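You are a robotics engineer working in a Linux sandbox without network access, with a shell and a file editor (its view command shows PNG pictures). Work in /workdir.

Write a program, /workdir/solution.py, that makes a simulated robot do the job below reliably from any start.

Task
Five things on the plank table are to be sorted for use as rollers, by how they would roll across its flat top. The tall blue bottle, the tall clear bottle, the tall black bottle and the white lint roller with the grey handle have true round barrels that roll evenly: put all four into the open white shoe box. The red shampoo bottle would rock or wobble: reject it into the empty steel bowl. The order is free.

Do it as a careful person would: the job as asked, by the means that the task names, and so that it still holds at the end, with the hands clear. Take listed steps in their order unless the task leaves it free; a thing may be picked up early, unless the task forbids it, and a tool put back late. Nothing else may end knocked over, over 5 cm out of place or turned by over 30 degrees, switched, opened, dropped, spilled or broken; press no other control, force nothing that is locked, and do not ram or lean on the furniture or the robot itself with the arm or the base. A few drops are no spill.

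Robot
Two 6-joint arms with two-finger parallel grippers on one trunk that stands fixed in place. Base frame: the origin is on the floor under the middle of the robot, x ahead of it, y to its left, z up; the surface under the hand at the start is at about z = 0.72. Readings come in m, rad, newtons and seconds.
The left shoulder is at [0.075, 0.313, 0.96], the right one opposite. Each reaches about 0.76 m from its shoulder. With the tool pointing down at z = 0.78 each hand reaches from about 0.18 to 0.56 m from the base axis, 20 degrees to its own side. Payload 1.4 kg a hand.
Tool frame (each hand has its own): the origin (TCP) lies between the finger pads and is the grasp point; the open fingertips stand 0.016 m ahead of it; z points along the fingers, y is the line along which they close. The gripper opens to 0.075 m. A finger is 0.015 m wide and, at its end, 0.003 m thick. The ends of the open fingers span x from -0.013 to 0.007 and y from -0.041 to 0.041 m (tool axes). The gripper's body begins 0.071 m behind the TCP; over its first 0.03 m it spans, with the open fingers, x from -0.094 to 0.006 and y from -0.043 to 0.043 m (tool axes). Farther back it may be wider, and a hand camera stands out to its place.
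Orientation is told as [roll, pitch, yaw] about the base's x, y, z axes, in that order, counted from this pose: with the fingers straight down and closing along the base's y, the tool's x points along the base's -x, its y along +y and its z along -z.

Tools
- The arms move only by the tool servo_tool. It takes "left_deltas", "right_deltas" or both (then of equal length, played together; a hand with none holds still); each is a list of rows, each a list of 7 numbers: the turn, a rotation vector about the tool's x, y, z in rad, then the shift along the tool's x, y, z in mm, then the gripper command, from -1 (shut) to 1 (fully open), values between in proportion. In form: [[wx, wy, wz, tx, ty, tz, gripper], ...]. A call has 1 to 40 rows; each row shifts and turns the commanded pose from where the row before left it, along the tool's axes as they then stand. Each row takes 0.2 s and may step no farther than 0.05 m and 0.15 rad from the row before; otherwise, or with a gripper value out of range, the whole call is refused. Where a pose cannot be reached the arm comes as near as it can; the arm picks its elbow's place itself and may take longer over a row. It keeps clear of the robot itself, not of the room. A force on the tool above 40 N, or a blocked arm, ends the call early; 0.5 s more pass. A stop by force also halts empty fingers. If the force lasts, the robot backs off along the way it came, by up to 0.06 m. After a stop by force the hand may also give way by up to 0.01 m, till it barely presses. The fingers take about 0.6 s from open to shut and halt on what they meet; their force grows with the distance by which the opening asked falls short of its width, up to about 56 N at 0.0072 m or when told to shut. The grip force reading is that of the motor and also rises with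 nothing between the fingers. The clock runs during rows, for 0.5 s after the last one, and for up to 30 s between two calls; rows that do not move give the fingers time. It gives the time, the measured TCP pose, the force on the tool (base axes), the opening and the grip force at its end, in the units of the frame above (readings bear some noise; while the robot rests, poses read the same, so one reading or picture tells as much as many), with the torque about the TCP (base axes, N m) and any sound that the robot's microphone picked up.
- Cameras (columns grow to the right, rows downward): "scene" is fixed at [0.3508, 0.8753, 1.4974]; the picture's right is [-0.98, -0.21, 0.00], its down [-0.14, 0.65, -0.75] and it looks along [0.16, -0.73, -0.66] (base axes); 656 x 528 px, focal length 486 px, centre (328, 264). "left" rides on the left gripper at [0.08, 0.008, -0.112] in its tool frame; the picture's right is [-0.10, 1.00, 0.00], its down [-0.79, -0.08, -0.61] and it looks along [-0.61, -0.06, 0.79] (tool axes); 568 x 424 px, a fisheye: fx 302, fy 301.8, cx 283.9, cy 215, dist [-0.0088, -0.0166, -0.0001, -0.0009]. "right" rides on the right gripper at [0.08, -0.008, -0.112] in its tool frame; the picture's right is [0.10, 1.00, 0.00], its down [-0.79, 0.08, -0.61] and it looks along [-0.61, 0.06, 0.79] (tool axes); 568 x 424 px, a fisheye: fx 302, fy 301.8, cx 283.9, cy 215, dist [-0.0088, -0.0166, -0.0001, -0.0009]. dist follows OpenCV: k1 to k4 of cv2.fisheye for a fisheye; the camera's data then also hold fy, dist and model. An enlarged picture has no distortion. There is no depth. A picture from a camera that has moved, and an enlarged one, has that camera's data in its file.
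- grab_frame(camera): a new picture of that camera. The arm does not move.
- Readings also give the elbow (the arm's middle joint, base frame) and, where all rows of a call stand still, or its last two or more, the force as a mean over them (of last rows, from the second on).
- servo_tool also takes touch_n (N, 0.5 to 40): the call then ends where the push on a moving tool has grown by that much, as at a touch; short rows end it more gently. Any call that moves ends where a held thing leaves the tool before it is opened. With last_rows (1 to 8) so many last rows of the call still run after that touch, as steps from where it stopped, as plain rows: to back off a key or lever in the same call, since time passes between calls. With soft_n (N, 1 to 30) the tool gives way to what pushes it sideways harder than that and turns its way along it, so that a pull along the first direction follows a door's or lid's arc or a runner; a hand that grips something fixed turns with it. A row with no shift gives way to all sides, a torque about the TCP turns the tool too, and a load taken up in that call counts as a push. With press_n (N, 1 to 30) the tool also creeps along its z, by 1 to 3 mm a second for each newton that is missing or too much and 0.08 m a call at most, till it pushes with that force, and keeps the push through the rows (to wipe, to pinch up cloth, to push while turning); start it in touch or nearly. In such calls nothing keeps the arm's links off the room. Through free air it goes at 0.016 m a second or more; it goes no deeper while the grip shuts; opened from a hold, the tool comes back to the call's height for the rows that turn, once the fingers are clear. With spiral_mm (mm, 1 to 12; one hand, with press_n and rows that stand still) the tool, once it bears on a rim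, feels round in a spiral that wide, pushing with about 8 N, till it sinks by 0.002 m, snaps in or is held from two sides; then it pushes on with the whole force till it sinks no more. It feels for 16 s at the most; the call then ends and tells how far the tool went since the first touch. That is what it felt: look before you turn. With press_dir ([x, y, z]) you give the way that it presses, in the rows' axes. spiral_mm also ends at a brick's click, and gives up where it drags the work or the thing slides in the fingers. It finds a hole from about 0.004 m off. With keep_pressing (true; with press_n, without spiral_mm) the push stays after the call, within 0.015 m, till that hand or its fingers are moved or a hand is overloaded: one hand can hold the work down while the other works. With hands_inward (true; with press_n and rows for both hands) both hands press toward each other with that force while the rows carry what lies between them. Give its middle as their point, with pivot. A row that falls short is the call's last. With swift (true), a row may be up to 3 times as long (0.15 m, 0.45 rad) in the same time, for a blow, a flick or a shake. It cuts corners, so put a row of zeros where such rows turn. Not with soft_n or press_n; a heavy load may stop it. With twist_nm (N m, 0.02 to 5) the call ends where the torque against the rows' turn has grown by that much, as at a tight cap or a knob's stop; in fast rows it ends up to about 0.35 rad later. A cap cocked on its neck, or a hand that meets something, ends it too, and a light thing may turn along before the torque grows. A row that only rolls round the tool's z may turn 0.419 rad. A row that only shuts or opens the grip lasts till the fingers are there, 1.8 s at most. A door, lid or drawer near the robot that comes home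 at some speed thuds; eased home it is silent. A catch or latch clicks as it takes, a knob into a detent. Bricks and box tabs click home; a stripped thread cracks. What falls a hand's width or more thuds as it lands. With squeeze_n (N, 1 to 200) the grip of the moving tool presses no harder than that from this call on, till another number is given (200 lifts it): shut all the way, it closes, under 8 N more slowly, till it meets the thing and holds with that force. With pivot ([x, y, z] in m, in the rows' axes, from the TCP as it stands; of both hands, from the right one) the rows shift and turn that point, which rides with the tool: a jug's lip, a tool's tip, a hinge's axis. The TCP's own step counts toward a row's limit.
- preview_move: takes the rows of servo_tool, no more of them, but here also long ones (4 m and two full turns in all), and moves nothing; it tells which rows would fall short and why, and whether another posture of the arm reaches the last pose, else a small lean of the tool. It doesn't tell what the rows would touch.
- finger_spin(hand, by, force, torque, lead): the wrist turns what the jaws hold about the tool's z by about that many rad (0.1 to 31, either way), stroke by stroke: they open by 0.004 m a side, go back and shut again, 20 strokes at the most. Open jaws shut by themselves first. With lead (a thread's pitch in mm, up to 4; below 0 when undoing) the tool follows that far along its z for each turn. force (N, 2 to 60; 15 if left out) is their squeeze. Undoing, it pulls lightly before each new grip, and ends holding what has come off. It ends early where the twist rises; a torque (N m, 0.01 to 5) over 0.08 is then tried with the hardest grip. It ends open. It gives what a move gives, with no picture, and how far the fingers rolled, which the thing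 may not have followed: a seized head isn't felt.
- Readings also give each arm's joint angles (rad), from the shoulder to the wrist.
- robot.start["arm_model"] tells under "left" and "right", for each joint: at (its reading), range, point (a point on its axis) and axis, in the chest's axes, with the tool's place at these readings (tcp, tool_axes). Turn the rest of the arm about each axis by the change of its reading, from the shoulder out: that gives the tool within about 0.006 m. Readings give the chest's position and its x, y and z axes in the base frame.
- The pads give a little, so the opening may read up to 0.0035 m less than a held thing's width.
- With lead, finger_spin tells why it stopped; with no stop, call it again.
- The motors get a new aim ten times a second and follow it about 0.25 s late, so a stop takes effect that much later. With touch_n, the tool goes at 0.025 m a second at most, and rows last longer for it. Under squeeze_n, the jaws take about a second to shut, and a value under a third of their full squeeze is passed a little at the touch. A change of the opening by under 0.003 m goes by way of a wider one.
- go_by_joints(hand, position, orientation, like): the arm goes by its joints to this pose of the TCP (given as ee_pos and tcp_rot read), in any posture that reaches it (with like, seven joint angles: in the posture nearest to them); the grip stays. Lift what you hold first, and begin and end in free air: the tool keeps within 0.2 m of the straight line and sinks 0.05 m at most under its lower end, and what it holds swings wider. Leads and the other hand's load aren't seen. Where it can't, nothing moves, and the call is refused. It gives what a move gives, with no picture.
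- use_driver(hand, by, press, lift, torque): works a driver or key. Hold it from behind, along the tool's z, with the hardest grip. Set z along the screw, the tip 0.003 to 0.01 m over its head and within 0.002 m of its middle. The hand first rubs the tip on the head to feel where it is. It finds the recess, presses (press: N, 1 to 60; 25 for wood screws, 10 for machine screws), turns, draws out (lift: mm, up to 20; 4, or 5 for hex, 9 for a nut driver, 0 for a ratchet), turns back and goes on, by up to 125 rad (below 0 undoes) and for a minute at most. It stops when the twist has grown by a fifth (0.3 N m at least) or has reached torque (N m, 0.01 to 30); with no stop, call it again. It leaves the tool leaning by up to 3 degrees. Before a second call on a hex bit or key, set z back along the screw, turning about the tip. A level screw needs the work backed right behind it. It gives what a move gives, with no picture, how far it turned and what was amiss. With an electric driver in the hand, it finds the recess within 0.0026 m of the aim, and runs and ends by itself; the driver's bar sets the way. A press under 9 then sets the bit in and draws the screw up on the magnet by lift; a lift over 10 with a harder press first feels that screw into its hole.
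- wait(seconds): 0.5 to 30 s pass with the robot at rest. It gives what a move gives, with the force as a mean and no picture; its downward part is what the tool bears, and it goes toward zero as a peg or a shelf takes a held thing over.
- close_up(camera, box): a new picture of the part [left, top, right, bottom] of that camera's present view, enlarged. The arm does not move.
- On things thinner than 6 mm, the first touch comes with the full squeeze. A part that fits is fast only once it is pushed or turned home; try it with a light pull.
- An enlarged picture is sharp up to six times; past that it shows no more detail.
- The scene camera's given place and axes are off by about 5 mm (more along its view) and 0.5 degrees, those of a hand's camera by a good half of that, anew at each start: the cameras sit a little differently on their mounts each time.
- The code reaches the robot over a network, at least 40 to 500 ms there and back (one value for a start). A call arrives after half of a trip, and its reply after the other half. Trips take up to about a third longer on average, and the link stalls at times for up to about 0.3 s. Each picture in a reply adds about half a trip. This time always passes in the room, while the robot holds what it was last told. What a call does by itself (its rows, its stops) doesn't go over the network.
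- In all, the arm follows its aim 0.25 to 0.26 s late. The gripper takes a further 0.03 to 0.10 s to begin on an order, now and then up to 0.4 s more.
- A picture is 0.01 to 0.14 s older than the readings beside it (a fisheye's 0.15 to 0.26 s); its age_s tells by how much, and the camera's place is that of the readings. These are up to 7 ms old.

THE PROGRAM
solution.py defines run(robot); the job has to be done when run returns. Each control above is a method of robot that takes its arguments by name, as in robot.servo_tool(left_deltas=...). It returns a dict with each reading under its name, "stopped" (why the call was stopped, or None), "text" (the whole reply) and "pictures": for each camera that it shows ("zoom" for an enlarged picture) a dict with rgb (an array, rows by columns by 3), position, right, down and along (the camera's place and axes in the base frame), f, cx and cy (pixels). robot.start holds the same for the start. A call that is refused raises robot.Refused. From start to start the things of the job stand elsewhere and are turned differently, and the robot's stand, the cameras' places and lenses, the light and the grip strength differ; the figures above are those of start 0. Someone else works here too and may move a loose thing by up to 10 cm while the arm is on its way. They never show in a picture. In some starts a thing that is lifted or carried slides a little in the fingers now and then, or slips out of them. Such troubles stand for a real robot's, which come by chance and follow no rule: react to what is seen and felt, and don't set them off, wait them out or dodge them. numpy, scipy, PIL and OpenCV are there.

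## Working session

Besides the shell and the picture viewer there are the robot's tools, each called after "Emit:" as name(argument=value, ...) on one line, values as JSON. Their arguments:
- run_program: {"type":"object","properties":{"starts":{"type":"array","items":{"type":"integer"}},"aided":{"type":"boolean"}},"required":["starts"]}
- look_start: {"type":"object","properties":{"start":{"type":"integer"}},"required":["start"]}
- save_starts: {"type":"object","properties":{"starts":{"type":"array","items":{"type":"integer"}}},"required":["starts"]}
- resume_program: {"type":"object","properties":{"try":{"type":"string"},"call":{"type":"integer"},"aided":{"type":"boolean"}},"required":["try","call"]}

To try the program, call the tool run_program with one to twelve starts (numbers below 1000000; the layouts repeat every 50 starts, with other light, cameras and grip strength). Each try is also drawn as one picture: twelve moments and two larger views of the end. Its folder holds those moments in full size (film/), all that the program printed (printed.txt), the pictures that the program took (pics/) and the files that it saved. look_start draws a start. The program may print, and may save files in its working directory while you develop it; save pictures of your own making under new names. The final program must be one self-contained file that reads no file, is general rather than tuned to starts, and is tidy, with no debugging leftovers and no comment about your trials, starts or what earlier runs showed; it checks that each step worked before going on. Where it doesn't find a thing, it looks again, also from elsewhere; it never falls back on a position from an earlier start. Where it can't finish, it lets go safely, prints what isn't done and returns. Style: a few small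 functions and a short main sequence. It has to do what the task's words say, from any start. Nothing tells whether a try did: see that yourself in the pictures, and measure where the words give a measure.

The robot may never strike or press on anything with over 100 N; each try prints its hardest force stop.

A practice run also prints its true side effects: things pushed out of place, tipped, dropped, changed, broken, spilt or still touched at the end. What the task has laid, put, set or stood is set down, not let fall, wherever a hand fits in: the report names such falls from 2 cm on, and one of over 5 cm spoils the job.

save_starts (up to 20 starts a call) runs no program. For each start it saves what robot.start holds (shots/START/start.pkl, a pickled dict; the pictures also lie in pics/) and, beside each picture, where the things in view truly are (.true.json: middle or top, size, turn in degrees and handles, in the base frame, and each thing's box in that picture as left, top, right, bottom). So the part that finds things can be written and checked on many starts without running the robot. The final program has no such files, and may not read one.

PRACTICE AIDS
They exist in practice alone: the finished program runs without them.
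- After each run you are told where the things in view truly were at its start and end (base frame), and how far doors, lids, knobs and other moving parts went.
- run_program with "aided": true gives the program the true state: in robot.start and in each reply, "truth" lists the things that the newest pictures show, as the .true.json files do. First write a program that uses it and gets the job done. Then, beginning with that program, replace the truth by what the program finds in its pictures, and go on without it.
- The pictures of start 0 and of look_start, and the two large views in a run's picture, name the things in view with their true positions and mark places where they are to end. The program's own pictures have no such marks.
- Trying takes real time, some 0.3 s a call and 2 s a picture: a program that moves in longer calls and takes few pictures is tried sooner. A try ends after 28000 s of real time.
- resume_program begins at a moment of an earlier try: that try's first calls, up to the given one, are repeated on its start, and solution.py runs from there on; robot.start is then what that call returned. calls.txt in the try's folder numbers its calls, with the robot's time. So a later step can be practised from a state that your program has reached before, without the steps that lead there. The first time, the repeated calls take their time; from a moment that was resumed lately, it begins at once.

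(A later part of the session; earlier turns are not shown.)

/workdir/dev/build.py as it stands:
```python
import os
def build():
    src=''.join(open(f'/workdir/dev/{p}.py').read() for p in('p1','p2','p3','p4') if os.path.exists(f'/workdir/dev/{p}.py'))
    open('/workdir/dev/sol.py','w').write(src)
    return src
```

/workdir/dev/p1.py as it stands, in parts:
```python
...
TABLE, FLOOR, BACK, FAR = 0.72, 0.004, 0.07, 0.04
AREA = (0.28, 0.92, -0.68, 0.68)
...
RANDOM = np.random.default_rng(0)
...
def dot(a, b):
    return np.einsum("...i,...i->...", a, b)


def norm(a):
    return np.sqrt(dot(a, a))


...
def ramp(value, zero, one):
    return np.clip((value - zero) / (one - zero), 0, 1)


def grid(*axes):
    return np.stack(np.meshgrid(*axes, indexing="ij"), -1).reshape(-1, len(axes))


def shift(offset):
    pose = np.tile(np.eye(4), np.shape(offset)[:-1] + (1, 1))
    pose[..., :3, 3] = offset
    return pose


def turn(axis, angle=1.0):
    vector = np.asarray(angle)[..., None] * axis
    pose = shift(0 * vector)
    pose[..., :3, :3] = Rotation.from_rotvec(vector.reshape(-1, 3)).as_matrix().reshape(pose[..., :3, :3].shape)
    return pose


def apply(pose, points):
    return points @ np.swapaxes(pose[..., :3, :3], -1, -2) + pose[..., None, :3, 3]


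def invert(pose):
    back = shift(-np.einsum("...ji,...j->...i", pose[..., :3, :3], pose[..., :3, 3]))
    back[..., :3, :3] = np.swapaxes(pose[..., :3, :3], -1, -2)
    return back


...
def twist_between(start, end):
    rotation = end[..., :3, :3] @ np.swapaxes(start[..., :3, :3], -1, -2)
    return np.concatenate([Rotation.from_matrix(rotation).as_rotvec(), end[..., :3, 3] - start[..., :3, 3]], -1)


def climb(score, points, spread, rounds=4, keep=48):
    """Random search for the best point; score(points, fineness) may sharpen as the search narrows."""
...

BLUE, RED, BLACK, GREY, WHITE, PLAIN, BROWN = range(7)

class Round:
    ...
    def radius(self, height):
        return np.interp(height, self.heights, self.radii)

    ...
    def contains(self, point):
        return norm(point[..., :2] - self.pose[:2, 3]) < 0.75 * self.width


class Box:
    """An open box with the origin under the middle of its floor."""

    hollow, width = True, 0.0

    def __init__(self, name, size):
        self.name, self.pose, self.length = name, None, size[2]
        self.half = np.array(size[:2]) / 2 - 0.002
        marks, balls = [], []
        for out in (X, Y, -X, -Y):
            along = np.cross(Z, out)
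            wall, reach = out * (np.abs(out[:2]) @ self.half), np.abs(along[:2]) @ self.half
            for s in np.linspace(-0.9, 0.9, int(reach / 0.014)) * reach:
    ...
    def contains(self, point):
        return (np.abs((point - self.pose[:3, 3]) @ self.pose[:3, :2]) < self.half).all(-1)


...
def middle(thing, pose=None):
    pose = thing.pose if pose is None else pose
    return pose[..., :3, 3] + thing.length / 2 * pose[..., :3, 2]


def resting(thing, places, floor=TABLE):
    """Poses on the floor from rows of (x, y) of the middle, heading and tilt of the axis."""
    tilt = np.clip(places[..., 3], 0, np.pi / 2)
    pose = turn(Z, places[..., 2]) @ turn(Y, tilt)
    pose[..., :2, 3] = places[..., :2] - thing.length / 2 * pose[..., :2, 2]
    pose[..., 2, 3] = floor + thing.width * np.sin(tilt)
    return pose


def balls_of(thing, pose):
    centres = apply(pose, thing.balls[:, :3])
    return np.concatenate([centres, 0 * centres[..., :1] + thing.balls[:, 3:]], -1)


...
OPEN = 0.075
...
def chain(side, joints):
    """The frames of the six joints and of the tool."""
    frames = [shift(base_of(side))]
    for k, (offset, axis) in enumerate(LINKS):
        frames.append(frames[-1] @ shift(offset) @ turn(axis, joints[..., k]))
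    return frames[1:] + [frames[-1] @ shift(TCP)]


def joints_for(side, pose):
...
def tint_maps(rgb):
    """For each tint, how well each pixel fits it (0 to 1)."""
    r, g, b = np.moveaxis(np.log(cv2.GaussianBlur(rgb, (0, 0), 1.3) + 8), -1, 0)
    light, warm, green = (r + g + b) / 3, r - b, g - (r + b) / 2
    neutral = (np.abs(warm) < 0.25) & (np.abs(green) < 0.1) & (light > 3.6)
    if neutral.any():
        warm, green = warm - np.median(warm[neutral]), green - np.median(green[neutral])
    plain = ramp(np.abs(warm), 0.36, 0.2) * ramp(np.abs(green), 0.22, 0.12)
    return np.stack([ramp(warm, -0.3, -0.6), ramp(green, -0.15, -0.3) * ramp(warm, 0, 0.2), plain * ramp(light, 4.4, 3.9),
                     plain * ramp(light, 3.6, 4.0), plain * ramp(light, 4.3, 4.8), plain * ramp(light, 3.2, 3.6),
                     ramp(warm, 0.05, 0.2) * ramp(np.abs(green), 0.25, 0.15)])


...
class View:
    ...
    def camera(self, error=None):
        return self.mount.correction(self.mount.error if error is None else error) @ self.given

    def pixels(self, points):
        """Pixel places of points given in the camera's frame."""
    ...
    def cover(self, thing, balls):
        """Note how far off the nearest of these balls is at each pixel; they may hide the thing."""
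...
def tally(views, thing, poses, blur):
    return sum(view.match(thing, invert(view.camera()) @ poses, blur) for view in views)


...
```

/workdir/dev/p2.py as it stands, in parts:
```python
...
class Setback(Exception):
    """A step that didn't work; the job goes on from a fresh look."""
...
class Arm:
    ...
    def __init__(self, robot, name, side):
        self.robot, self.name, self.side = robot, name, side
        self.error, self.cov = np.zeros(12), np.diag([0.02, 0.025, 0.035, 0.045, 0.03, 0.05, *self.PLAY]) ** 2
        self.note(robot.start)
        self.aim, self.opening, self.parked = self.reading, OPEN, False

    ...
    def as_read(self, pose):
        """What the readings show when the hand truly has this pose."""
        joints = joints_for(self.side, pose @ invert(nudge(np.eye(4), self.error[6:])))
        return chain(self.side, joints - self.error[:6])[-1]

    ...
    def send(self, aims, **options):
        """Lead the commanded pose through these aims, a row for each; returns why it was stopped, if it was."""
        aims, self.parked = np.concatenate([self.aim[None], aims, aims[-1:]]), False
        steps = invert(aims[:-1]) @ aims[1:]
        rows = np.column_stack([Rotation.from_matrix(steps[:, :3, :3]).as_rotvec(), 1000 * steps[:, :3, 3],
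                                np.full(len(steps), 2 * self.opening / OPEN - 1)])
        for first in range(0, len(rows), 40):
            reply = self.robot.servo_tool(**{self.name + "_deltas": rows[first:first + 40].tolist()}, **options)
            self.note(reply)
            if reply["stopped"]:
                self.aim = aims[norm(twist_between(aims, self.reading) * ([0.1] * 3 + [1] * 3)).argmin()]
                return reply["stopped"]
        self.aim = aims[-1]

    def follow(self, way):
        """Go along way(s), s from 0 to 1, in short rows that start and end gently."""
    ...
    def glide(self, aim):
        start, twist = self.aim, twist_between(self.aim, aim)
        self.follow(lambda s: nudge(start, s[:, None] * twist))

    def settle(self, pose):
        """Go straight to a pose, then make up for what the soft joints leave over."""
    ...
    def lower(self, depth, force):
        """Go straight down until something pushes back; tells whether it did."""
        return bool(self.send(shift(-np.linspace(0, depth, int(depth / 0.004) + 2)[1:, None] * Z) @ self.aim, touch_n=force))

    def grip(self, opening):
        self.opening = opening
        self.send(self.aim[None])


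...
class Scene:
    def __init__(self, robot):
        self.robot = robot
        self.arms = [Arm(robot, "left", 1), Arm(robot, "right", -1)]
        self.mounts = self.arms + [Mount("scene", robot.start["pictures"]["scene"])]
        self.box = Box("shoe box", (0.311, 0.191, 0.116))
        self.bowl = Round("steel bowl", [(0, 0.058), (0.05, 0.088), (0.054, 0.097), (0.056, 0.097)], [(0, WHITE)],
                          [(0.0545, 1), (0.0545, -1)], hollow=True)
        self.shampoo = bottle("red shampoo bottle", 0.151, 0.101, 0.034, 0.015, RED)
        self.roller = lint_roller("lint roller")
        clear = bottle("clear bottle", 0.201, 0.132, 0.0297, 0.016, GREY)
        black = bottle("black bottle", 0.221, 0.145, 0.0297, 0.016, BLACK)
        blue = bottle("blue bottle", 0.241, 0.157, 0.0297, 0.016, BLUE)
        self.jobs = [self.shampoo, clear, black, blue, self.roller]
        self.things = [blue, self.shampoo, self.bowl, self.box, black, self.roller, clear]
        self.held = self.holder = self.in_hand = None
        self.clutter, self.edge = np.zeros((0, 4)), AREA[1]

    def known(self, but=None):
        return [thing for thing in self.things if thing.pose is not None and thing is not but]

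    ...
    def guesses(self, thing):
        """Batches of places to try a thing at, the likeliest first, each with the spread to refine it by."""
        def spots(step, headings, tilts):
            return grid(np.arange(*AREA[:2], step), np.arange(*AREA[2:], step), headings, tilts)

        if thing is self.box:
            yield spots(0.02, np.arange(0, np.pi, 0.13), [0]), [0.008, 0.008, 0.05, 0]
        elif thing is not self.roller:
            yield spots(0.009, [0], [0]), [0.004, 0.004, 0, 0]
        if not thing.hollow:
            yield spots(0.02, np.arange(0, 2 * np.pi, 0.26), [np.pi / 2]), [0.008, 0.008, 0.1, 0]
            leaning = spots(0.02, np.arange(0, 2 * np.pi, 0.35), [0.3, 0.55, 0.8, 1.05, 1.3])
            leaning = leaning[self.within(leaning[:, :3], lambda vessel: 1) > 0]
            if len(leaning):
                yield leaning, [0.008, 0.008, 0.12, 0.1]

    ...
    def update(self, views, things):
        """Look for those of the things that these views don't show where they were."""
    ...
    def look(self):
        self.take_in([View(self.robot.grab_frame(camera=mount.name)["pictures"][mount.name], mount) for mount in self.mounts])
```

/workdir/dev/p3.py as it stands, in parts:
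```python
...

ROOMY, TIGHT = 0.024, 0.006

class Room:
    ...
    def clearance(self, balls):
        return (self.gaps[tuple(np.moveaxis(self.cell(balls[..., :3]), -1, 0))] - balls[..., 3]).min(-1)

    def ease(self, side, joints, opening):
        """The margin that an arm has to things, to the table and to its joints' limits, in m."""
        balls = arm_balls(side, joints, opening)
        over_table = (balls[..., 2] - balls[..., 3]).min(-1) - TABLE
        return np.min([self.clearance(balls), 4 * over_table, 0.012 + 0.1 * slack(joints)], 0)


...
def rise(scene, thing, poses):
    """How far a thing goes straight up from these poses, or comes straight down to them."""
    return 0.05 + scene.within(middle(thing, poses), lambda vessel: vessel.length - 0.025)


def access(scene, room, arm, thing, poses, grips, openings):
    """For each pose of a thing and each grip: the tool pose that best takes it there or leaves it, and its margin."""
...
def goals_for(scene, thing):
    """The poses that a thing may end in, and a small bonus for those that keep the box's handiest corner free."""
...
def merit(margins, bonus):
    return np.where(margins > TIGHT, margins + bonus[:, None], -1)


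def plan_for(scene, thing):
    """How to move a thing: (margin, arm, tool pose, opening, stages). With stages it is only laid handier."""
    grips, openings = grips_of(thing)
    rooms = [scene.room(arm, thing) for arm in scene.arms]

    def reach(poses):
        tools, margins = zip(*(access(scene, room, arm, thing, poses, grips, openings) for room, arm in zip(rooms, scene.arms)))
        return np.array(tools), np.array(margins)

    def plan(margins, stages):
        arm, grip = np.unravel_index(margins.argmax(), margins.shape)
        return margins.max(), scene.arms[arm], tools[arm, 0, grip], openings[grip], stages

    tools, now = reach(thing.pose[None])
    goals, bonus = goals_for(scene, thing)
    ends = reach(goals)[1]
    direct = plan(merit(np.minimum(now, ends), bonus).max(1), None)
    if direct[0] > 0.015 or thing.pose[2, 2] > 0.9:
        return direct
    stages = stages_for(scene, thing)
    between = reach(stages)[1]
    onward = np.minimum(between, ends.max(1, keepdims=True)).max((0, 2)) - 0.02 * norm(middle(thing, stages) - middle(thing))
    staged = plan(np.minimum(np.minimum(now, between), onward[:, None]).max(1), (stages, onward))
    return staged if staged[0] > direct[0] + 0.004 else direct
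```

```bash
cd /workdir/dev; python3 - <<'EOF'
s=open('p1.py').read()
s=s.replace("BLUE, RED, BLACK, GREY, WHITE, PLAIN, BROWN = range(7)","BLUE, RED, BLACK, GREY, WHITE, PLAIN, BROWN, VIVID = range(8)")
s=s.replace("""ramp(warm, 0.05, 0.2) * ramp(np.abs(green), 0.25, 0.15)])""","""ramp(warm, 0.05, 0.2) * ramp(np.abs(green), 0.25, 0.15),
                     (light > 3.3) & ((np.abs(green) > 0.2) | (np.abs(warm - 0.25) > 0.75))])""")
s=s.replace("""    tilt = np.clip(places[..., 3], 0, np.pi / 2)
    pose = turn(Z, places[..., 2]) @ turn(Y, tilt)
    pose[..., :2, 3] = places[..., :2] - thing.length / 2 * pose[..., :2, 2]
    pose[..., 2, 3] = floor + thing.width * np.sin(tilt)
""","""    tilt = places[..., 3:]
    pose = turn(Z, places[..., 2]) @ turn(Y, tilt[..., 0])
    pose[..., :2, 3] = places[..., :2] - thing.length / 2 * pose[..., :2, 2]
    pose[..., 2, 3] = floor + (thing.radii * np.abs(np.sin(tilt)) - thing.heights * np.cos(tilt)).max(-1)
""")
s=s.replace("    hollow, width = True, 0.0\n","    hollow, heights, radii = True, 0.0, 0.0\n")
open('p1.py','w').write(s)
s=open('p2.py').read()
s=s.replace("[0.3, 0.55, 0.8, 1.05, 1.3]","[0.3, 0.55, 0.8, 1.05, 1.3, 1.85, 2.1]")
s+='''
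    def note_clutter(self):
        """Put balls round and over what is vividly coloured in all views of it, and is none of the things."""
        points = grid(np.arange(*AREA[:2], 0.02), np.arange(*AREA[2:], 0.02), TABLE + np.arange(0.02, 0.12, 0.03))
        self.cover(self.views, [None])
        shown = vivid = 0
        for view in self.views:
            index = view.index(view.pixels(apply(invert(view.camera()), points)))
            shown += view.depths[None][index] > 2
            vivid += (view.depths[None][index] > 2) * view.tints[VIVID][index]
        points = points[(shown > 1) & (vivid == shown)]
        points = np.vstack([points, points + (points[:, 2:] - TABLE) * 0.6 * Z])
        self.clutter = np.column_stack([points, np.full(len(points), 0.018)])
        self.edge = min([self.edge] + [middle(thing)[0] for thing in self.known()])
'''
open('p2.py','w').write(s)
s=open('p3.py').read()
s=s.replace('''    """How to move a thing: (margin, arm, tool pose, opening, stages). With stages it is only laid handier."""''','''    """How to move a thing: (merit, arm, tool pose, opening, stages). With stages it is only laid handier."""''')
s=s.replace("""    staged = plan(np.minimum(np.minimum(now, between), onward[:, None]).max(1), (stages, onward))
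""","""    staged = plan(merit(np.minimum(now, between), onward - ROOMY).max(1), (stages, onward - ROOMY))
""")
s=s.replace("if direct[0] > 0.015 or","if direct[0] > GOOD or").replace("ROOMY, TIGHT = 0.024, 0.006","ROOMY, GOOD, TIGHT = 0.024, 0.013, 0.006")
s+='''

def choose(scene, things):
    """The first of the things that has a good plan, else the one with the best; the roller goes in last if it can."""
    options = []
    for thing in things:
        if thing is not scene.roller or not options:
            plan = plan_for(scene, thing)
            options += [(thing, *plan)] * bool(plan[0] > -0.03)
            if plan[0] > GOOD:
                break
    if not options:
        raise Setback("nothing that is left can be reached")
    return max(options, key=lambda option: option[1])


def travel(scene, arm, end):
    """Go to a pose by the joints, on a way that is bent round whatever stands between."""
    room, offsets = scene.room(arm, scene.held), arm.error[:6]
    start, goal = joints_for(arm.side, np.array([arm.aim, arm.as_read(end)])) + offsets

    def joints(bends, s):
        waves = np.sin(np.pi * s[:, None] * [1, 2, 3])
        return start + s[:, None] * (goal - start) + waves @ bends.reshape(*bends.shape[:-1], 3, 6)

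    def margins(bends):
        way = joints(bends, np.linspace(0, 1, 28)[1:-1])
        margin = room.ease(arm.side, way, max(arm.width, arm.opening))
        if scene.held:
            load = balls_of(scene.held, chain(arm.side, way)[-1] @ scene.in_hand)
            margin = np.min([margin, room.clearance(load) + 0.004, (load[..., 2] - load[..., 3]).min(-1) - TABLE + 0.01], 0)
        return margin

    def score(bends, _):
        return -((1 - margins(bends) / 0.03).clip(0) ** 2).sum(-1) - 0.3 * dot(bends, bends)

    bends, spread = np.zeros(18), np.diag(np.outer([1, 0.5, 0.25], [0.15, 0.2, 0.25, 0.3, 0.25, 0.2]).ravel())
    for _ in range(3):
        if margins(bends).min() < (0.02 if bends.any() else 0.028):
            bends = climb(score, np.vstack([bends, RANDOM.normal(size=(500, 18)) @ spread]), 0.4 * spread, 6, 24)
    if margins(bends).min() < min(TIGHT, *margins(bends)[[0, -1]]) - 0.002:
        raise Setback(f"the {arm.name} arm finds no free way")
    arm.follow(lambda s: chain(arm.side, joints(bends, s) - offsets)[-1])
'''
open('p3.py','w').write(s)
EOF
cat > p4.py <<'EOF'


# ---------------------------------------------------------------- the job

LOOKOUTS = [(0.30, 0.28, 1.10, -0.25, 0.4), (0.40, 0.16, 1.13, -0.1, 0.55), (0.42, 0.38, 1.09, -0.8, 0.5)]


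def go_to_lookout(scene, number):
    x, y, z, heading, lean = LOOKOUTS[number]
    for arm in scene.arms:
        if arm.lookout != number:
            arm.opening = OPEN
            travel(scene, arm, shift([x, y * arm.side, z]) @ turn(Z, heading * arm.side) @ turn(Y, np.pi - lean))
            arm.lookout = number


def survey(scene):
    """Look over the table with the hands clear; from elsewhere too if something is missing."""
    for number in range(len(LOOKOUTS)):
        go_to_lookout(scene, number)
        scene.look()
        if len(scene.known()) == len(scene.things):
            break
    scene.note_clutter()
    go_to_lookout(scene, 0)


def check_in_place(thing, planned, seen):
    if norm(twist_between(planned, seen()) * ([0.1] * 3 + [1] * 3)) > 0.025 if thing.pose is not None else True:
        raise Setback(f"the {thing.name} is not where it was")


def let_go(scene, arm, opening):
    scene.held = None
    arm.grip(opening)
    arm.glide(arm.aim @ shift(-BACK * Z))


def take(scene, arm, thing, tool, opening):
    grip, arm.opening = invert(thing.pose) @ tool, opening
    travel(scene, arm, tool @ shift(-BACK * Z))
    scene.look()
    check_in_place(thing, tool, lambda: thing.pose @ grip)
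    try:
        arm.settle(thing.pose @ grip @ shift(-BACK * Z))
        arm.settle(thing.pose @ grip)
        scene.look()
        check_in_place(thing, tool, lambda: thing.pose @ grip)
        arm.settle(thing.pose @ grip)
        arm.grip(0)
        if abs(arm.width + 0.002 - 2 * thing.radius(grip[2, 3])) > 0.009:
            raise Setback(f"the fingers missed the {thing.name}")
    except Setback:
        let_go(scene, arm, opening)
        raise
    scene.held, scene.holder, scene.in_hand = thing, arm, invert(grip)
    arm.glide(shift((rise(scene, thing, thing.pose) + 0.01) * Z) @ arm.aim)


def put(scene, arm, thing, opening, targets):
    """Carry the held thing over the best of the target poses and set it down there."""
    scene.look()
    poses, bonus = targets()
    tools, margins = access(scene, scene.room(arm, thing), arm, thing, poses, invert(scene.in_hand)[None], [opening])
    best = merit(margins, bonus).argmax()
    if margins[best, 0] <= TIGHT:
        raise Setback(f"there is no room for the {thing.name}")
    spin, height = invert(poses[best]) @ tools[best, 0] @ scene.in_hand, rise(scene, thing, poses[best])

    def tool():
        return targets()[0][best] @ spin @ invert(scene.in_hand)

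    travel(scene, arm, shift(height * Z) @ tool())
    scene.look()
    check_in_place(scene.vessel(thing), tools[best, 0], tool)
    arm.settle(shift(height * Z) @ tool())
    if not set_down(scene, arm, tool):
        arm.settle(shift(height * Z) @ tool())
        raise Setback(f"the {thing.name} doesn't come down")
    thing.pose = targets()[0][best] @ spin
    let_go(scene, arm, opening)


def set_down(scene, arm, tool):
    """Lower the held thing till its floor bears it; tells whether it got there."""
    def left():
        return tool()[:3, 3] - arm.pose()[:3, 3]

    for _ in range(3):
        if left()[2] < -0.035:
            arm.lower(-left()[2] - 0.025, 12)
        if left()[2] > -0.045:
            arm.glide(shift(left() * [1, 1, 0]) @ arm.aim)
            arm.lower(0.015 - left()[2], 4)
        if left()[2] < -0.008:
            scene.look()
        if left()[2] > -0.008:
            return True
    return False


def move(scene, thing, _, arm, tool, opening, stages):
    """Take a thing to its vessel, or to a handier pose on the table; failing that, put it back."""
    def onward():
        if scene.vessel(thing).pose is None:
            raise Setback(f"the {scene.vessel(thing).name} is out of sight")
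        return stages or goals_for(scene, thing)

    origin = thing.pose[None], np.zeros(1)
    take(scene, arm, thing, tool, opening)
    for targets in [onward] * 4 + [lambda: origin] * 2:
        try:
            return put(scene, arm, thing, opening, targets)
        except Setback as setback:
            if arm.width < 0.01 or not scene.held:
                raise
            print(setback)


def is_done(scene, thing):
    vessel = scene.vessel(thing)
    return thing.pose is not None and vessel.pose is not None and vessel.contains(middle(thing))


def run(robot):
    scene = Scene(robot)
    for arm in scene.arms:
        arm.glide(shift(max(1.03 - arm.aim[2, 3], 0) * Z) @ arm.aim)
    for _ in range(14):
        try:
            survey(scene)
            left = [thing for thing in scene.jobs if not is_done(scene, thing)]
            if not left:
                return print("All five things are sorted.")
            move(scene, *choose(scene, [t for t in left if t.pose is not None and scene.vessel(t).pose is not None]))
        except Setback as setback:
            print(setback)
            scene.held = None
    print("Not done:", ", ".join(thing.name for thing in scene.jobs if not is_done(scene, thing)))
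EOF
sed -i 's/self.aim, self.opening, self.parked = self.reading, OPEN, False/self.aim, self.opening, self.lookout = self.reading, OPEN, None/; s/aims, self.parked = np.concatenate(\[self.aim\[None\], aims, aims\[-1:\]\]), False/aims, self.lookout = np.concatenate([self.aim[None], aims, aims[-1:]]), None/; s/self.mounts = self.arms + \[Mount("scene", robot.start\["pictures"\]\["scene"\])\]/self.mounts = [Mount("scene", robot.start["pictures"]["scene"])] + self.arms/' p2.py
cat > wrap.py <<'EOF'


# ================================================================ DEV LOGGING
import pickle, time, sys, copy
_NAMES={'blue bottle':'empty blue bottle','black bottle':'empty black bottle','clear bottle':'empty clear bottle','steel bowl':'bright steel rinse bowl'}
_LOG={'n':0,'truth':{}}
def _state(sc):
    return dict(poses={t.name:None if t.pose is None else t.pose.copy() for t in sc.things},
        mounts={m.name:{k:copy.deepcopy(v) for k,v in vars(m).items() if k!='robot'} for m in sc.mounts},
        held=sc.held and sc.held.name,holder=sc.holder and sc.holder.name,in_hand=sc.in_hand,clutter=sc.clutter,edge=sc.edge,
        extra={t.name:{k:copy.deepcopy(v) for k,v in vars(t).items() if k in('doubt','sure')} for t in sc.things})
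class _Robot:
    def __init__(s,r): s.r=r; s.start=r.start; s.Refused=r.Refused; s.t=0; s.pics={}
    def __getattr__(s,k):
        def call(**kw):
            out=getattr(s.r,k)(**kw); s.t=out.get('t',s.t)
            for o in out.get('truth') or []: _LOG['truth'][o['name']]=o
            s.pics.update(out.get('pictures') or {})
            if k=='servo_tool':
                h='left' if 'left_deltas' in kw else 'right'
                _LOG.setdefault('calls',[]).append((out['t'],h,len(kw[h+'_deltas']),kw.get('touch_n'),out[h+'_ee_pos'],out[h+'_gripper_width'],out[h+'_wrist_force'],out['stopped'],out['text']))
                if out['stopped'] and 'as much as was asked' not in out['stopped']: _say('STOP',out['stopped'])
            return out
        return call
def _say(*a):
    with open('dev.txt','a') as f: print('%5.1f'%_LOG['robot'].t,*a,file=f)
_look=Scene.look
def _look2(sc):
    before=_state(sc);_LOG['truth']={};t0=time.process_time();_look(sc);n=_LOG['n'];_LOG['n']+=1
    tag=sys._getframe(1).f_code.co_name
    pickle.dump(dict(tag=tag,before=before,after=_state(sc),pics=dict(sc.robot.pics),truth=_LOG['truth']),open('look%02d.pkl'%n,'wb'))
    out=[]
    for t in sc.things:
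        o=_LOG['truth'].get(_NAMES.get(t.name,t.name))
        if t.pose is None: out.append(t.name[:3]+' ---');continue
        sh,m=tally(sc.views,t,t.pose,.003)
        e='%d,%d,%d'%tuple((middle(t)-o['centre'])*1000) if o else '%d,%d,%d'%tuple(middle(t)*1000)
        out.append('%s %s %.1f/%d'%(t.name[:3],e,sh,100*m/max(sh,1e-6)))
    _say('L%02d'%n,tag[:6],'%.0fs'%(time.process_time()-t0),'|'.join(out))
Scene.look=_look2
_move=move
def move(sc,thing,m,arm,tool,opening,stages):
    g=invert(thing.pose)@tool
    _say('MOVE',thing.name,arm.name,'merit %.0f'%(m*1000),'h %.3f'%g[2,3],'gamma %.0f'%np.degrees(np.arctan2(-g[2,2],-g[2,0])),'staged' if stages else '')
    return _move(sc,thing,m,arm,tool,opening,stages)
_let_go=let_go
def let_go(sc,arm,opening):
    if sc.held: _say('RELEASE',sc.held.name,'at',((arm.pose()@sc.in_hand)[:3,3]*1000).round(),'goal',(sc.held.pose[:3,3]*1000).round(),'w',arm.width)
    return _let_go(sc,arm,opening)
_init=Setback.__init__
def _init2(s,*a): _say('SETBACK',*a);_init(s,*a)
Setback.__init__=_init2
_run=run
def run(robot):
    _LOG['robot']=_Robot(robot);t0=time.time()
    pickle.dump(robot.start,open('start.pkl','wb'))
    try: _run(_LOG['robot'])
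    finally:
        pickle.dump(_LOG.get('calls'),open('calls.pkl','wb'));_say('END real %.0fs cpu %.0fs'%(time.time()-t0,time.process_time()))
EOF
cat > mk.py <<'EOF'
import sys
from build import build
src=build()
if 'clean' not in sys.argv: src+=open('/workdir/dev/wrap.py').read()
for f in sys.argv[1:]:
    if f.endswith('.py'): src+=open(f).read()
open('/workdir/solution.py','w').write(src)
EOF
python3 mk.py; python3 -c "import sys;sys.path.insert(0,'/workdir');import solution"
```

```text
(no output)
```

Emit:
run_program(starts=[10], aided=true)

```text
start 10: the program ran to its end; ended at 537 s after 366 calls; force stops 0; side effects: none; picture: runs/006_start10/film.png
truly, at the start (base frame, m): lint roller middle [0.514, 0.418, 0.746], turned 121.0 degrees; shoe box middle [0.662, 0.105, 0.778], turned 90.0 degrees; empty black bottle middle [0.482, -0.033, 0.829], turned 120.0 degrees; empty clear bottle middle [0.438, 0.118, 0.819], turned -99.0 degrees; empty blue bottle middle [0.495, 0.202, 0.839], turned 92.0 degrees; red shampoo bottle middle [0.53, -0.12, 0.794], turned 90.0 degrees; bright steel rinse bowl middle [0.508, -0.309, 0.748], turned 17.0 degrees; lid middle [0.53, -0.12, 0.863], turned 90.0 degrees; lid middle [0.482, -0.033, 0.933], turned 120.0 degrees; lid middle [0.495, 0.202, 0.953], turned 92.0 degrees; green basket middle [0.752, -0.244, 0.751], turned 93.0 degrees; clothes peg jaw middle [0.755, -0.277, 0.729], turned to -0.0 degrees (shut 0.0, open 15.0); clothes peg middle [0.751, -0.27, 0.729], turned -177.0 degrees; clothes peg jaw middle [0.758, -0.304, 0.729], turned to -0.0 degrees (shut 0.0, open 15.0); clothes peg middle [0.754, -0.297, 0.729], turned 176.0 degrees; clothes peg jaw middle [0.758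, -0.25, 0.729], turned to -0.0 degrees (shut 0.0, open 15.0)
truly, at the end (base frame, m): lint roller middle [0.514, 0.418, 0.746], turned 121.0 degrees; shoe box middle [0.662, 0.105, 0.778], turned 90.0 degrees; empty black bottle middle [0.482, -0.033, 0.829], turned 120.0 degrees; empty clear bottle middle [0.649, 0.023, 0.823], turned -98.0 degrees; empty blue bottle middle [0.495, 0.202, 0.839], turned 92.0 degrees; red shampoo bottle middle [0.493, -0.144, 0.794], turned 85.0 degrees; bright steel rinse bowl middle [0.508, -0.309, 0.748], turned 17.0 degrees; lid middle [0.495, 0.202, 0.953], turned 92.0 degrees; lid middle [0.482, -0.033, 0.933], turned 120.0 degrees; hair dryer plug middle [0.546, -0.81, 0.6], turned 90.0 degrees
truly, parts that move: clothes peg jaw turns from 0 (shut) to 15 (open) degrees: -0 at the start, -0 to -0 on the way, -0 at the end; clothes peg jaw turns from 0 (shut) to 15 (open) degrees: -0 at the start, -0 to -0 on the way, -0 at the end; clothes peg jaw turns from 0 (shut) to 15 (open) degrees: -0 at the start, -0 to -0 on the way, -0 at the end; clothes peg jaw turns from 0 (shut) to 15 (open) degrees: -0 at the start, -0 to -0 on the way, -0 at the end; clothes peg jaw turns from 0 (shut) to 15 (open) degrees: -0 at the start, -0 to -0 on the way, -0 at the end; clothes peg jaw turns from 0 (shut) to 15 (open) degrees: -0 at the start, -0 to -0 on the way, -0 at the end
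the right hand doesn't get where it should
the right hand doesn't get where it should
the right hand doesn't get where it should
the right hand doesn't get where it should
the right hand doesn't get where it should
the right hand doesn't get where it should
the right hand doesn't get where it should
the right hand doesn't get where it should
the right hand doesn't get where it should
the right hand doesn't get where it should
the right hand doesn't get where it should
the right hand doesn't get where it should
the red shampoo bottle is not where it was
the right hand doesn't get where it should
the right hand doesn't get where it should
the right hand doesn't get where it should
the right hand doesn't get where it should
the right hand doesn't get where it should
the right hand doesn't get where it should
the right hand doesn't get where it should
the right hand doesn't get where it should
the right hand doesn't get where it should
the right hand doesn't get where it should
Not done: red shampoo bottle, black bottle, blue bottle, lint roller
```

```bash
cd /workdir/runs/006_start10; head -32 dev.txt | cut -c1-220; tail -1 dev.txt; python3 - <<'EOF'
import pickle
C=pickle.load(open('calls.pkl','rb'))
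for c in C[:24]: print(c[:7])
EOF
```

```text
 22.8 L00 survey 6s blu 0,0,1 2.2/91|red 1,0,1 2.1/81|ste 2,0,0 2.9/97|sho 0,0,0 1.7/81|bla 1,0,1 2.6/72|lin -2,3,0 2.8/71|cle 1,0,1 2.6/78
 22.8 MOVE red shampoo bottle right merit 24 h 0.138 gamma 55 
 35.1 L01 take 1s blu 3,2,1 2.0/95|red 7,3,1 2.1/72|ste 8,4,0 2.1/96|sho 3,2,0 1.5/81|bla 5,2,1 2.4/70|lin 0,5,0 2.0/80|cle 4,1,1 2.6/81
 44.8 L02 take 1s blu 4,2,1 2.0/96|red 8,4,1 1.9/74|ste 9,4,0 1.7/97|sho 4,3,0 1.4/81|bla 6,2,1 2.5/63|lin 1,5,0 2.0/80|cle 5,2,1 2.3/80
 52.2 L03 put 2s blu 5,3,1 2.0/95|red 9,4,2 1.7/81|ste 10,5,0 1.8/96|sho 5,4,0 1.5/78|bla 7,2,1 2.7/67|lin 1,6,0 2.0/80|cle 6,2,1 2.5/77
 61.8 L04 put 1s blu 4,2,1 1.7/97|red 9,2,1 2.3/69|ste 9,3,0 2.0/93|sho 5,2,0 1.7/86|bla 6,2,1 2.1/72|lin 1,5,0 2.0/79|cle 5,1,1 1.6/77
 68.4 SETBACK the right hand doesn't get where it should
 68.4 L05 put 1s blu 4,1,1 1.7/97|red 10,2,1 2.3/68|ste 9,2,0 2.1/92|sho 5,2,0 1.7/85|bla 7,1,1 2.0/73|lin 1,5,0 2.0/80|cle 5,1,1 1.6/77
 72.2 L06 put 1s blu 4,1,1 1.7/97|red 9,2,1 2.3/67|ste 9,2,0 2.1/93|sho 5,2,0 1.7/86|bla 6,1,1 2.0/71|lin 1,4,0 2.0/78|cle 5,1,1 1.6/76
 78.8 SETBACK the right hand doesn't get where it should
 78.8 L07 put 1s blu 4,1,1 1.7/97|red 10,2,1 2.3/69|ste 9,2,0 2.1/92|sho 5,2,0 1.7/85|bla 6,1,1 2.0/68|lin 1,4,0 2.0/78|cle 5,0,1 1.6/78
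 82.5 L08 put 1s blu 4,1,1 1.7/97|red 10,2,1 2.3/70|ste 9,2,0 2.1/92|sho 5,2,0 1.7/86|bla 6,1,1 2.0/71|lin 1,4,0 2.0/80|cle 6,1,1 1.6/77
 89.1 SETBACK the right hand doesn't get where it should
 89.1 L09 put 1s blu 4,1,1 1.7/97|red 9,2,1 2.3/67|ste 9,2,0 2.1/92|sho 5,2,0 1.7/85|bla 6,1,1 2.0/72|lin 1,4,0 2.0/78|cle 5,1,1 1.6/77
 92.9 L10 put 1s blu 4,1,1 1.7/97|red 9,2,1 2.3/68|ste 9,2,0 2.1/92|sho 5,2,0 1.7/85|bla 6,1,1 2.0/72|lin 1,4,0 2.0/78|cle 5,1,1 1.6/77
 99.4 SETBACK the right hand doesn't get where it should
 99.4 L11 put 1s blu 4,1,1 1.7/97|red 9,2,1 2.3/70|ste 9,2,0 2.1/92|sho 5,2,0 1.7/85|bla 6,1,1 2.0/73|lin 1,4,0 2.0/81|cle 5,1,1 1.6/77
109.2 L12 put 2s blu 4,2,1 1.9/96|red 8,4,2 1.6/77|ste 10,5,0 1.7/97|sho 5,4,0 1.4/81|bla 7,2,1 2.5/66|lin 1,5,0 2.0/79|cle 5,2,1 2.3/78
116.0 SETBACK the right hand doesn't get where it should
116.0 L13 put 2s blu 4,3,1 1.9/95|red 8,4,1 1.7/77|ste 10,5,0 1.7/96|sho 5,4,0 1.4/80|bla 7,3,1 2.3/69|lin 1,6,0 2.0/78|cle 5,2,1 2.3/78
120.0 L14 put 2s blu 5,3,1 2.1/95|red 8,4,1 1.7/78|ste 10,5,0 1.9/96|sho 5,4,0 1.4/82|bla 7,3,1 2.6/64|lin 1,6,0 2.0/80|cle 6,2,1 2.6/80
126.8 SETBACK the right hand doesn't get where it should
133.1 L15 survey 2s blu 4,2,1 2.2/91|red -281,-166,278 1.2/0|ste 9,5,0 2.1/86|sho 5,3,0 1.6/82|bla 7,1,1 2.2/73|lin 1,5,0 2.9/71|cle 5,2,1 2.6/77
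133.1 MOVE clear bottle left merit 22 h 0.187 gamma 25 
140.7 L16 take 2s blu 4,2,1 1.3/96|red -275,-165,322 0.8/0|ste 9,3,0 2.0/73|sho 4,3,0 1.0/79|bla 5,0,1 1.7/73|lin 0,5,0 1.0/77|cle 4,1,1 1.2/68
150.4 L17 take 2s blu 3,2,1 1.2/92|red -276,-165,321 0.6/0|ste 9,3,0 1.8/75|sho 4,3,0 0.9/82|bla 5,0,1 1.5/74|lin 0,5,0 1.0/76|cle 5,1,1 1.0/77
156.0 L18 put 2s blu 4,2,1 1.6/79|red 5,1,1 2.3/81|ste 7,3,0 2.6/89|sho 3,2,0 1.3/85|bla 6,0,1 2.4/67|lin 0,5,0 1.8/64|cle 5,0,0 1.8/67
166.7 L19 put 1s blu 4,1,1 1.7/91|red 4,1,1 1.4/78|ste 8,3,0 1.9/98|sho 3,2,0 1.1/83|bla 5,0,1 1.5/61|lin 0,5,0 1.9/65|cle 3,1,0 1.3/63
179.7 L20 set_do 1s blu 4,1,1 1.7/90|red 5,1,1 1.5/80|ste 7,2,0 2.1/95|sho 3,2,0 1.2/82|bla 5,0,1 1.1/63|lin 0,4,0 1.9/64|cle 4,2,0 1.3/78
185.1 RELEASE clear bottle at [653.  25. 724.] goal [652.  24. 724.] w 0.03
195.0 L21 survey 1s blu 4,2,1 2.7/93|red 6,2,1 2.3/82|ste 8,3,0 2.7/96|sho 4,3,0 1.7/82|bla 7,1,1 2.7/69|lin 0,5,0 2.9/70|cle 5,3,1 1.4/81
195.0 MOVE red shampoo bottle right merit 24 h 0.138 gamma 55 
536.7 END real 829s cpu 114s
(1.1, 'left', 2, None, [0.2407, 0.4817, 1.029], 0.0749, [-2.0, -1.2, -2.2])
(3.1, 'right', 9, None, [0.3922, -0.2997, 1.0036], 0.0749, [-0.5, 0.4, -1.7])
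(12.1, 'left', 40, None, [0.316, 0.2896, 1.1129], 0.0749, [-0.9, 1.1, -1.3])
(13.8, 'left', 5, None, [0.3015, 0.2814, 1.1024], 0.0749, [0.5, -0.5, 0.7])
(22.8, 'right', 40, None, [0.3023, -0.2784, 1.0771], 0.0749, [0.8, 1.4, 1.5])
(35.1, 'right', 19, None, [0.4935, -0.1559, 0.8814], 0.064, [0.0, 0.4, 2.1])
(38.5, 'right', 2, None, [0.497, -0.1477, 0.897], 0.064, [-3.2, -1.7, -1.2])
(39.6, 'right', 2, None, [0.5019, -0.1459, 0.9066], 0.064, [-3.8, -1.2, -0.1])
(41.5, 'right', 6, None, [0.5303, -0.1215, 0.8323], 0.064, [-6.4, -2.1, 1.3])
(42.6, 'right', 2, None, [0.531, -0.122, 0.837], 0.064, [-3.3, -1.4, -1.3])
(43.7, 'right', 2, None, [0.5322, -0.1211, 0.8425], 0.064, [4.0, 0.7, 0.3])
(44.8, 'right', 2, None, [0.5327, -0.1212, 0.8445], 0.064, [2.4, 1.6, -2.0])
(48.1, 'right', 2, None, [0.5322, -0.121, 0.8472], 0.064, [-0.6, -0.6, -2.1])
(49.2, 'right', 2, None, [0.5339, -0.1198, 0.851], 0.064, [-0.1, 0.1, -2.2])
(50.5, 'right', 2, None, [0.5329, -0.1193, 0.8542], 0.0277, [1.2, 0.7, -2.1])
(52.2, 'right', 5, None, [0.5282, -0.1215, 0.8998], 0.0277, [-0.6, 0.3, -4.3])
(61.8, 'right', 29, None, [0.5039, -0.3021, 0.9084], 0.0277, [-4.7, 0.5, -3.8])
(65.2, 'right', 2, None, [0.5054, -0.3056, 0.9041], 0.0277, [2.2, 0.1, -2.3])
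(66.2, 'right', 2, None, [0.5054, -0.3057, 0.904], 0.0277, [3.1, 0.5, -1.4])
(67.3, 'right', 2, None, [0.5053, -0.3057, 0.904], 0.0277, [4.2, 0.3, -2.4])
(68.4, 'right', 2, None, [0.5053, -0.3058, 0.9039], 0.0277, [2.8, 0.8, -2.1])
(72.2, 'right', 2, None, [0.5047, -0.3068, 0.901], 0.0277, [4.4, 0.7, -1.6])
(75.5, 'right', 2, None, [0.5046, -0.3069, 0.9009], 0.0277, [3.9, 0.4, -2.6])
(76.6, 'right', 2, None, [0.5045, -0.3069, 0.9009], 0.0277, [4.0, 1.1, -2.7])
```

View /workdir/runs/006_start10/film.png

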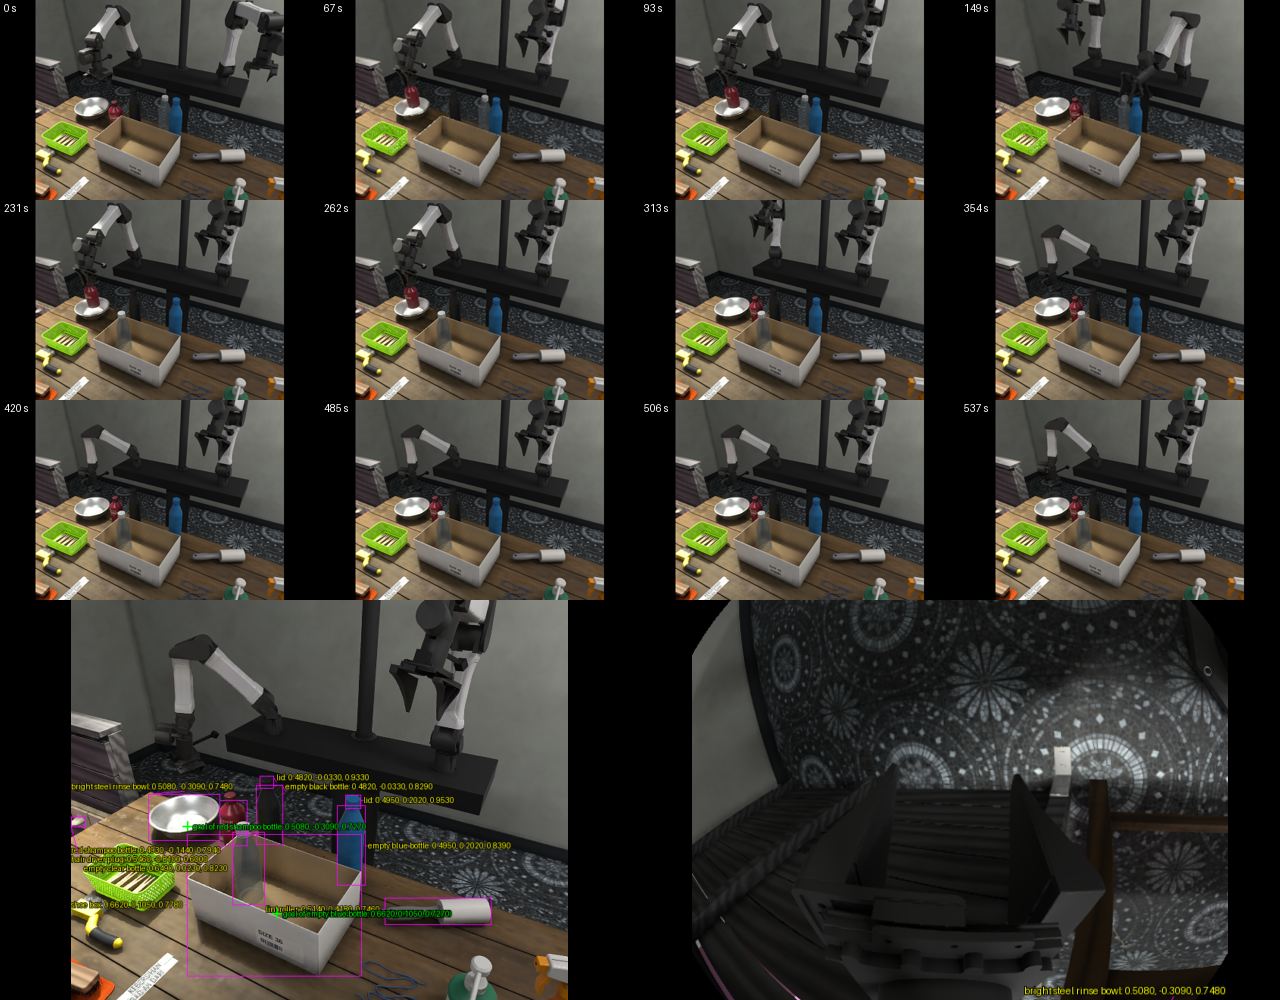

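```bash
cd /workdir/runs/006_start10; python3 - <<'EOF'
import pickle
C=pickle.load(open('calls.pkl','rb'))
for k in (1,2,4,16,17,18,20):
    c=C[k];print(k,c[:4],[l for l in c[8].split('\n') if l.startswith(c[1]) and ('joint' in l or 'rot' in l or 'pos' in l) or ':' not in l[:22]])
EOF
sed -n 1,12p calls.txt; sed -n 33,200p dev.txt | grep -v " L[0-9]" | head -30
```

```text
1 (3.1, 'right', 9, None) ['right_ee_pos: [0.3922, -0.2997, 1.0036]', 'right_tcp_rot: [-0.005, 0.021, 0.009]', 'right_joint angles: [0.005, 0.443, 0.0, 1.19, 1.529, 1.576, -0.003]', 'right hand out of reach, approached as far as the arm can: row 7 (row 7: joint 4 at its end (1 is at the shoulder); short by 0.018 m and 0.0 rad)', "right joints allow a turn about the tool's z of: [2.094, -2.094]"]
2 (12.1, 'left', 40, None) ['left_ee_pos: [0.316, 0.2896, 1.1129]', 'left_tcp_rot: [0.071, -0.48, -0.281]', 'left_joint angles: [0.054, -0.209, 0.0, 1.491, 1.377, 1.538, -0.201]', "left joints allow a turn about the tool's z of: [1.92, -2.443]"]
4 (22.8, 'right', 40, None) ['right_ee_pos: [0.3023, -0.2784, 1.0771]', 'right_tcp_rot: [-0.005, -0.41, 0.253]', 'right_joint angles: [0.073, -0.244, 0.0, 1.651, 1.328, 1.504, -0.166]', "right joints allow a turn about the tool's z of: [2.443, -1.92]"]
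16 (61.8, 'right', 29, None) ['right_ee_pos: [0.5039, -0.3021, 0.9084]', 'right_tcp_rot: [0.031, -0.513, -0.105]', 'right_joint angles: [-0.007, 0.389, 0.0, 1.682, 0.557, 1.588, 0.086]', "right joints allow a turn about the tool's z of: [1.92, -2.094]"]
17 (65.2, 'right', 2, None) ['right_ee_pos: [0.5054, -0.3056, 0.9041]', 'right_tcp_rot: [0.031, -0.529, -0.106]', 'right_joint angles: [-0.014, 0.387, 0.0, 1.707, 0.517, 1.587, 0.08]', "right joints allow a turn about the tool's z of: [1.92, -2.094]"]
18 (66.2, 'right', 2, None) ['right_ee_pos: [0.5054, -0.3057, 0.904]', 'right_tcp_rot: [0.031, -0.529, -0.106]', 'right_joint angles: [-0.014, 0.387, 0.0, 1.707, 0.517, 1.587, 0.08]', "right joints allow a turn about the tool's z of: [1.92, -2.094]"]
20 (68.4, 'right', 2, None) ['right_ee_pos: [0.5053, -0.3058, 0.9039]', 'right_tcp_rot: [0.031, -0.529, -0.106]', 'right_joint angles: [-0.016, 0.387, 0.0, 1.707, 0.517, 1.587, 0.08]', "right joints allow a turn about the tool's z of: [1.92, -2.094]"]
1 1.1 s servo_tool
2 3.1 s servo_tool
3 12.1 s servo_tool
4 13.8 s servo_tool
5 22.8 s servo_tool
6 23.0 s grab_frame
7 23.5 s grab_frame
8 23.9 s grab_frame
9 35.1 s servo_tool
10 35.4 s grab_frame
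11 35.9 s grab_frame
12 36.3 s grab_frame
237.5 SETBACK the right hand doesn't get where it should
247.8 SETBACK the right hand doesn't get where it should
258.1 SETBACK the right hand doesn't get where it should
268.4 SETBACK the right hand doesn't get where it should
285.5 SETBACK the right hand doesn't get where it should
295.8 SETBACK the right hand doesn't get where it should
303.2 MOVE red shampoo bottle right merit 17 h 0.137 gamma -20 staged
312.6 SETBACK the red shampoo bottle is not where it was
325.6 MOVE red shampoo bottle right merit 24 h 0.138 gamma 55 
339.7 SETBACK the right hand doesn't get where it should
346.5 MOVE red shampoo bottle right merit 24 h 0.138 gamma 55 
360.3 SETBACK the right hand doesn't get where it should
368.0 MOVE red shampoo bottle right merit 24 h 0.138 gamma 55 
381.5 SETBACK the right hand doesn't get where it should
390.4 MOVE red shampoo bottle right merit 24 h 0.138 gamma 55 
403.9 SETBACK the right hand doesn't get where it should
411.6 MOVE red shampoo bottle right merit 24 h 0.138 gamma 55 
426.0 SETBACK the right hand doesn't get where it should
433.1 MOVE red shampoo bottle right merit 24 h 0.138 gamma 55 
446.9 SETBACK the right hand doesn't get where it should
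454.0 MOVE red shampoo bottle right merit 24 h 0.138 gamma 55 
468.8 SETBACK the right hand doesn't get where it should
476.9 MOVE red shampoo bottle right merit 24 h 0.138 gamma 55 
491.2 SETBACK the right hand doesn't get where it should
498.4 MOVE red shampoo bottle right merit 24 h 0.138 gamma 55 
512.5 SETBACK the right hand doesn't get where it should
520.3 MOVE red shampoo bottle right merit 24 h 0.138 gamma 55 
533.9 SETBACK the right hand doesn't get where it should
536.7 END real 829s cpu 114s
```

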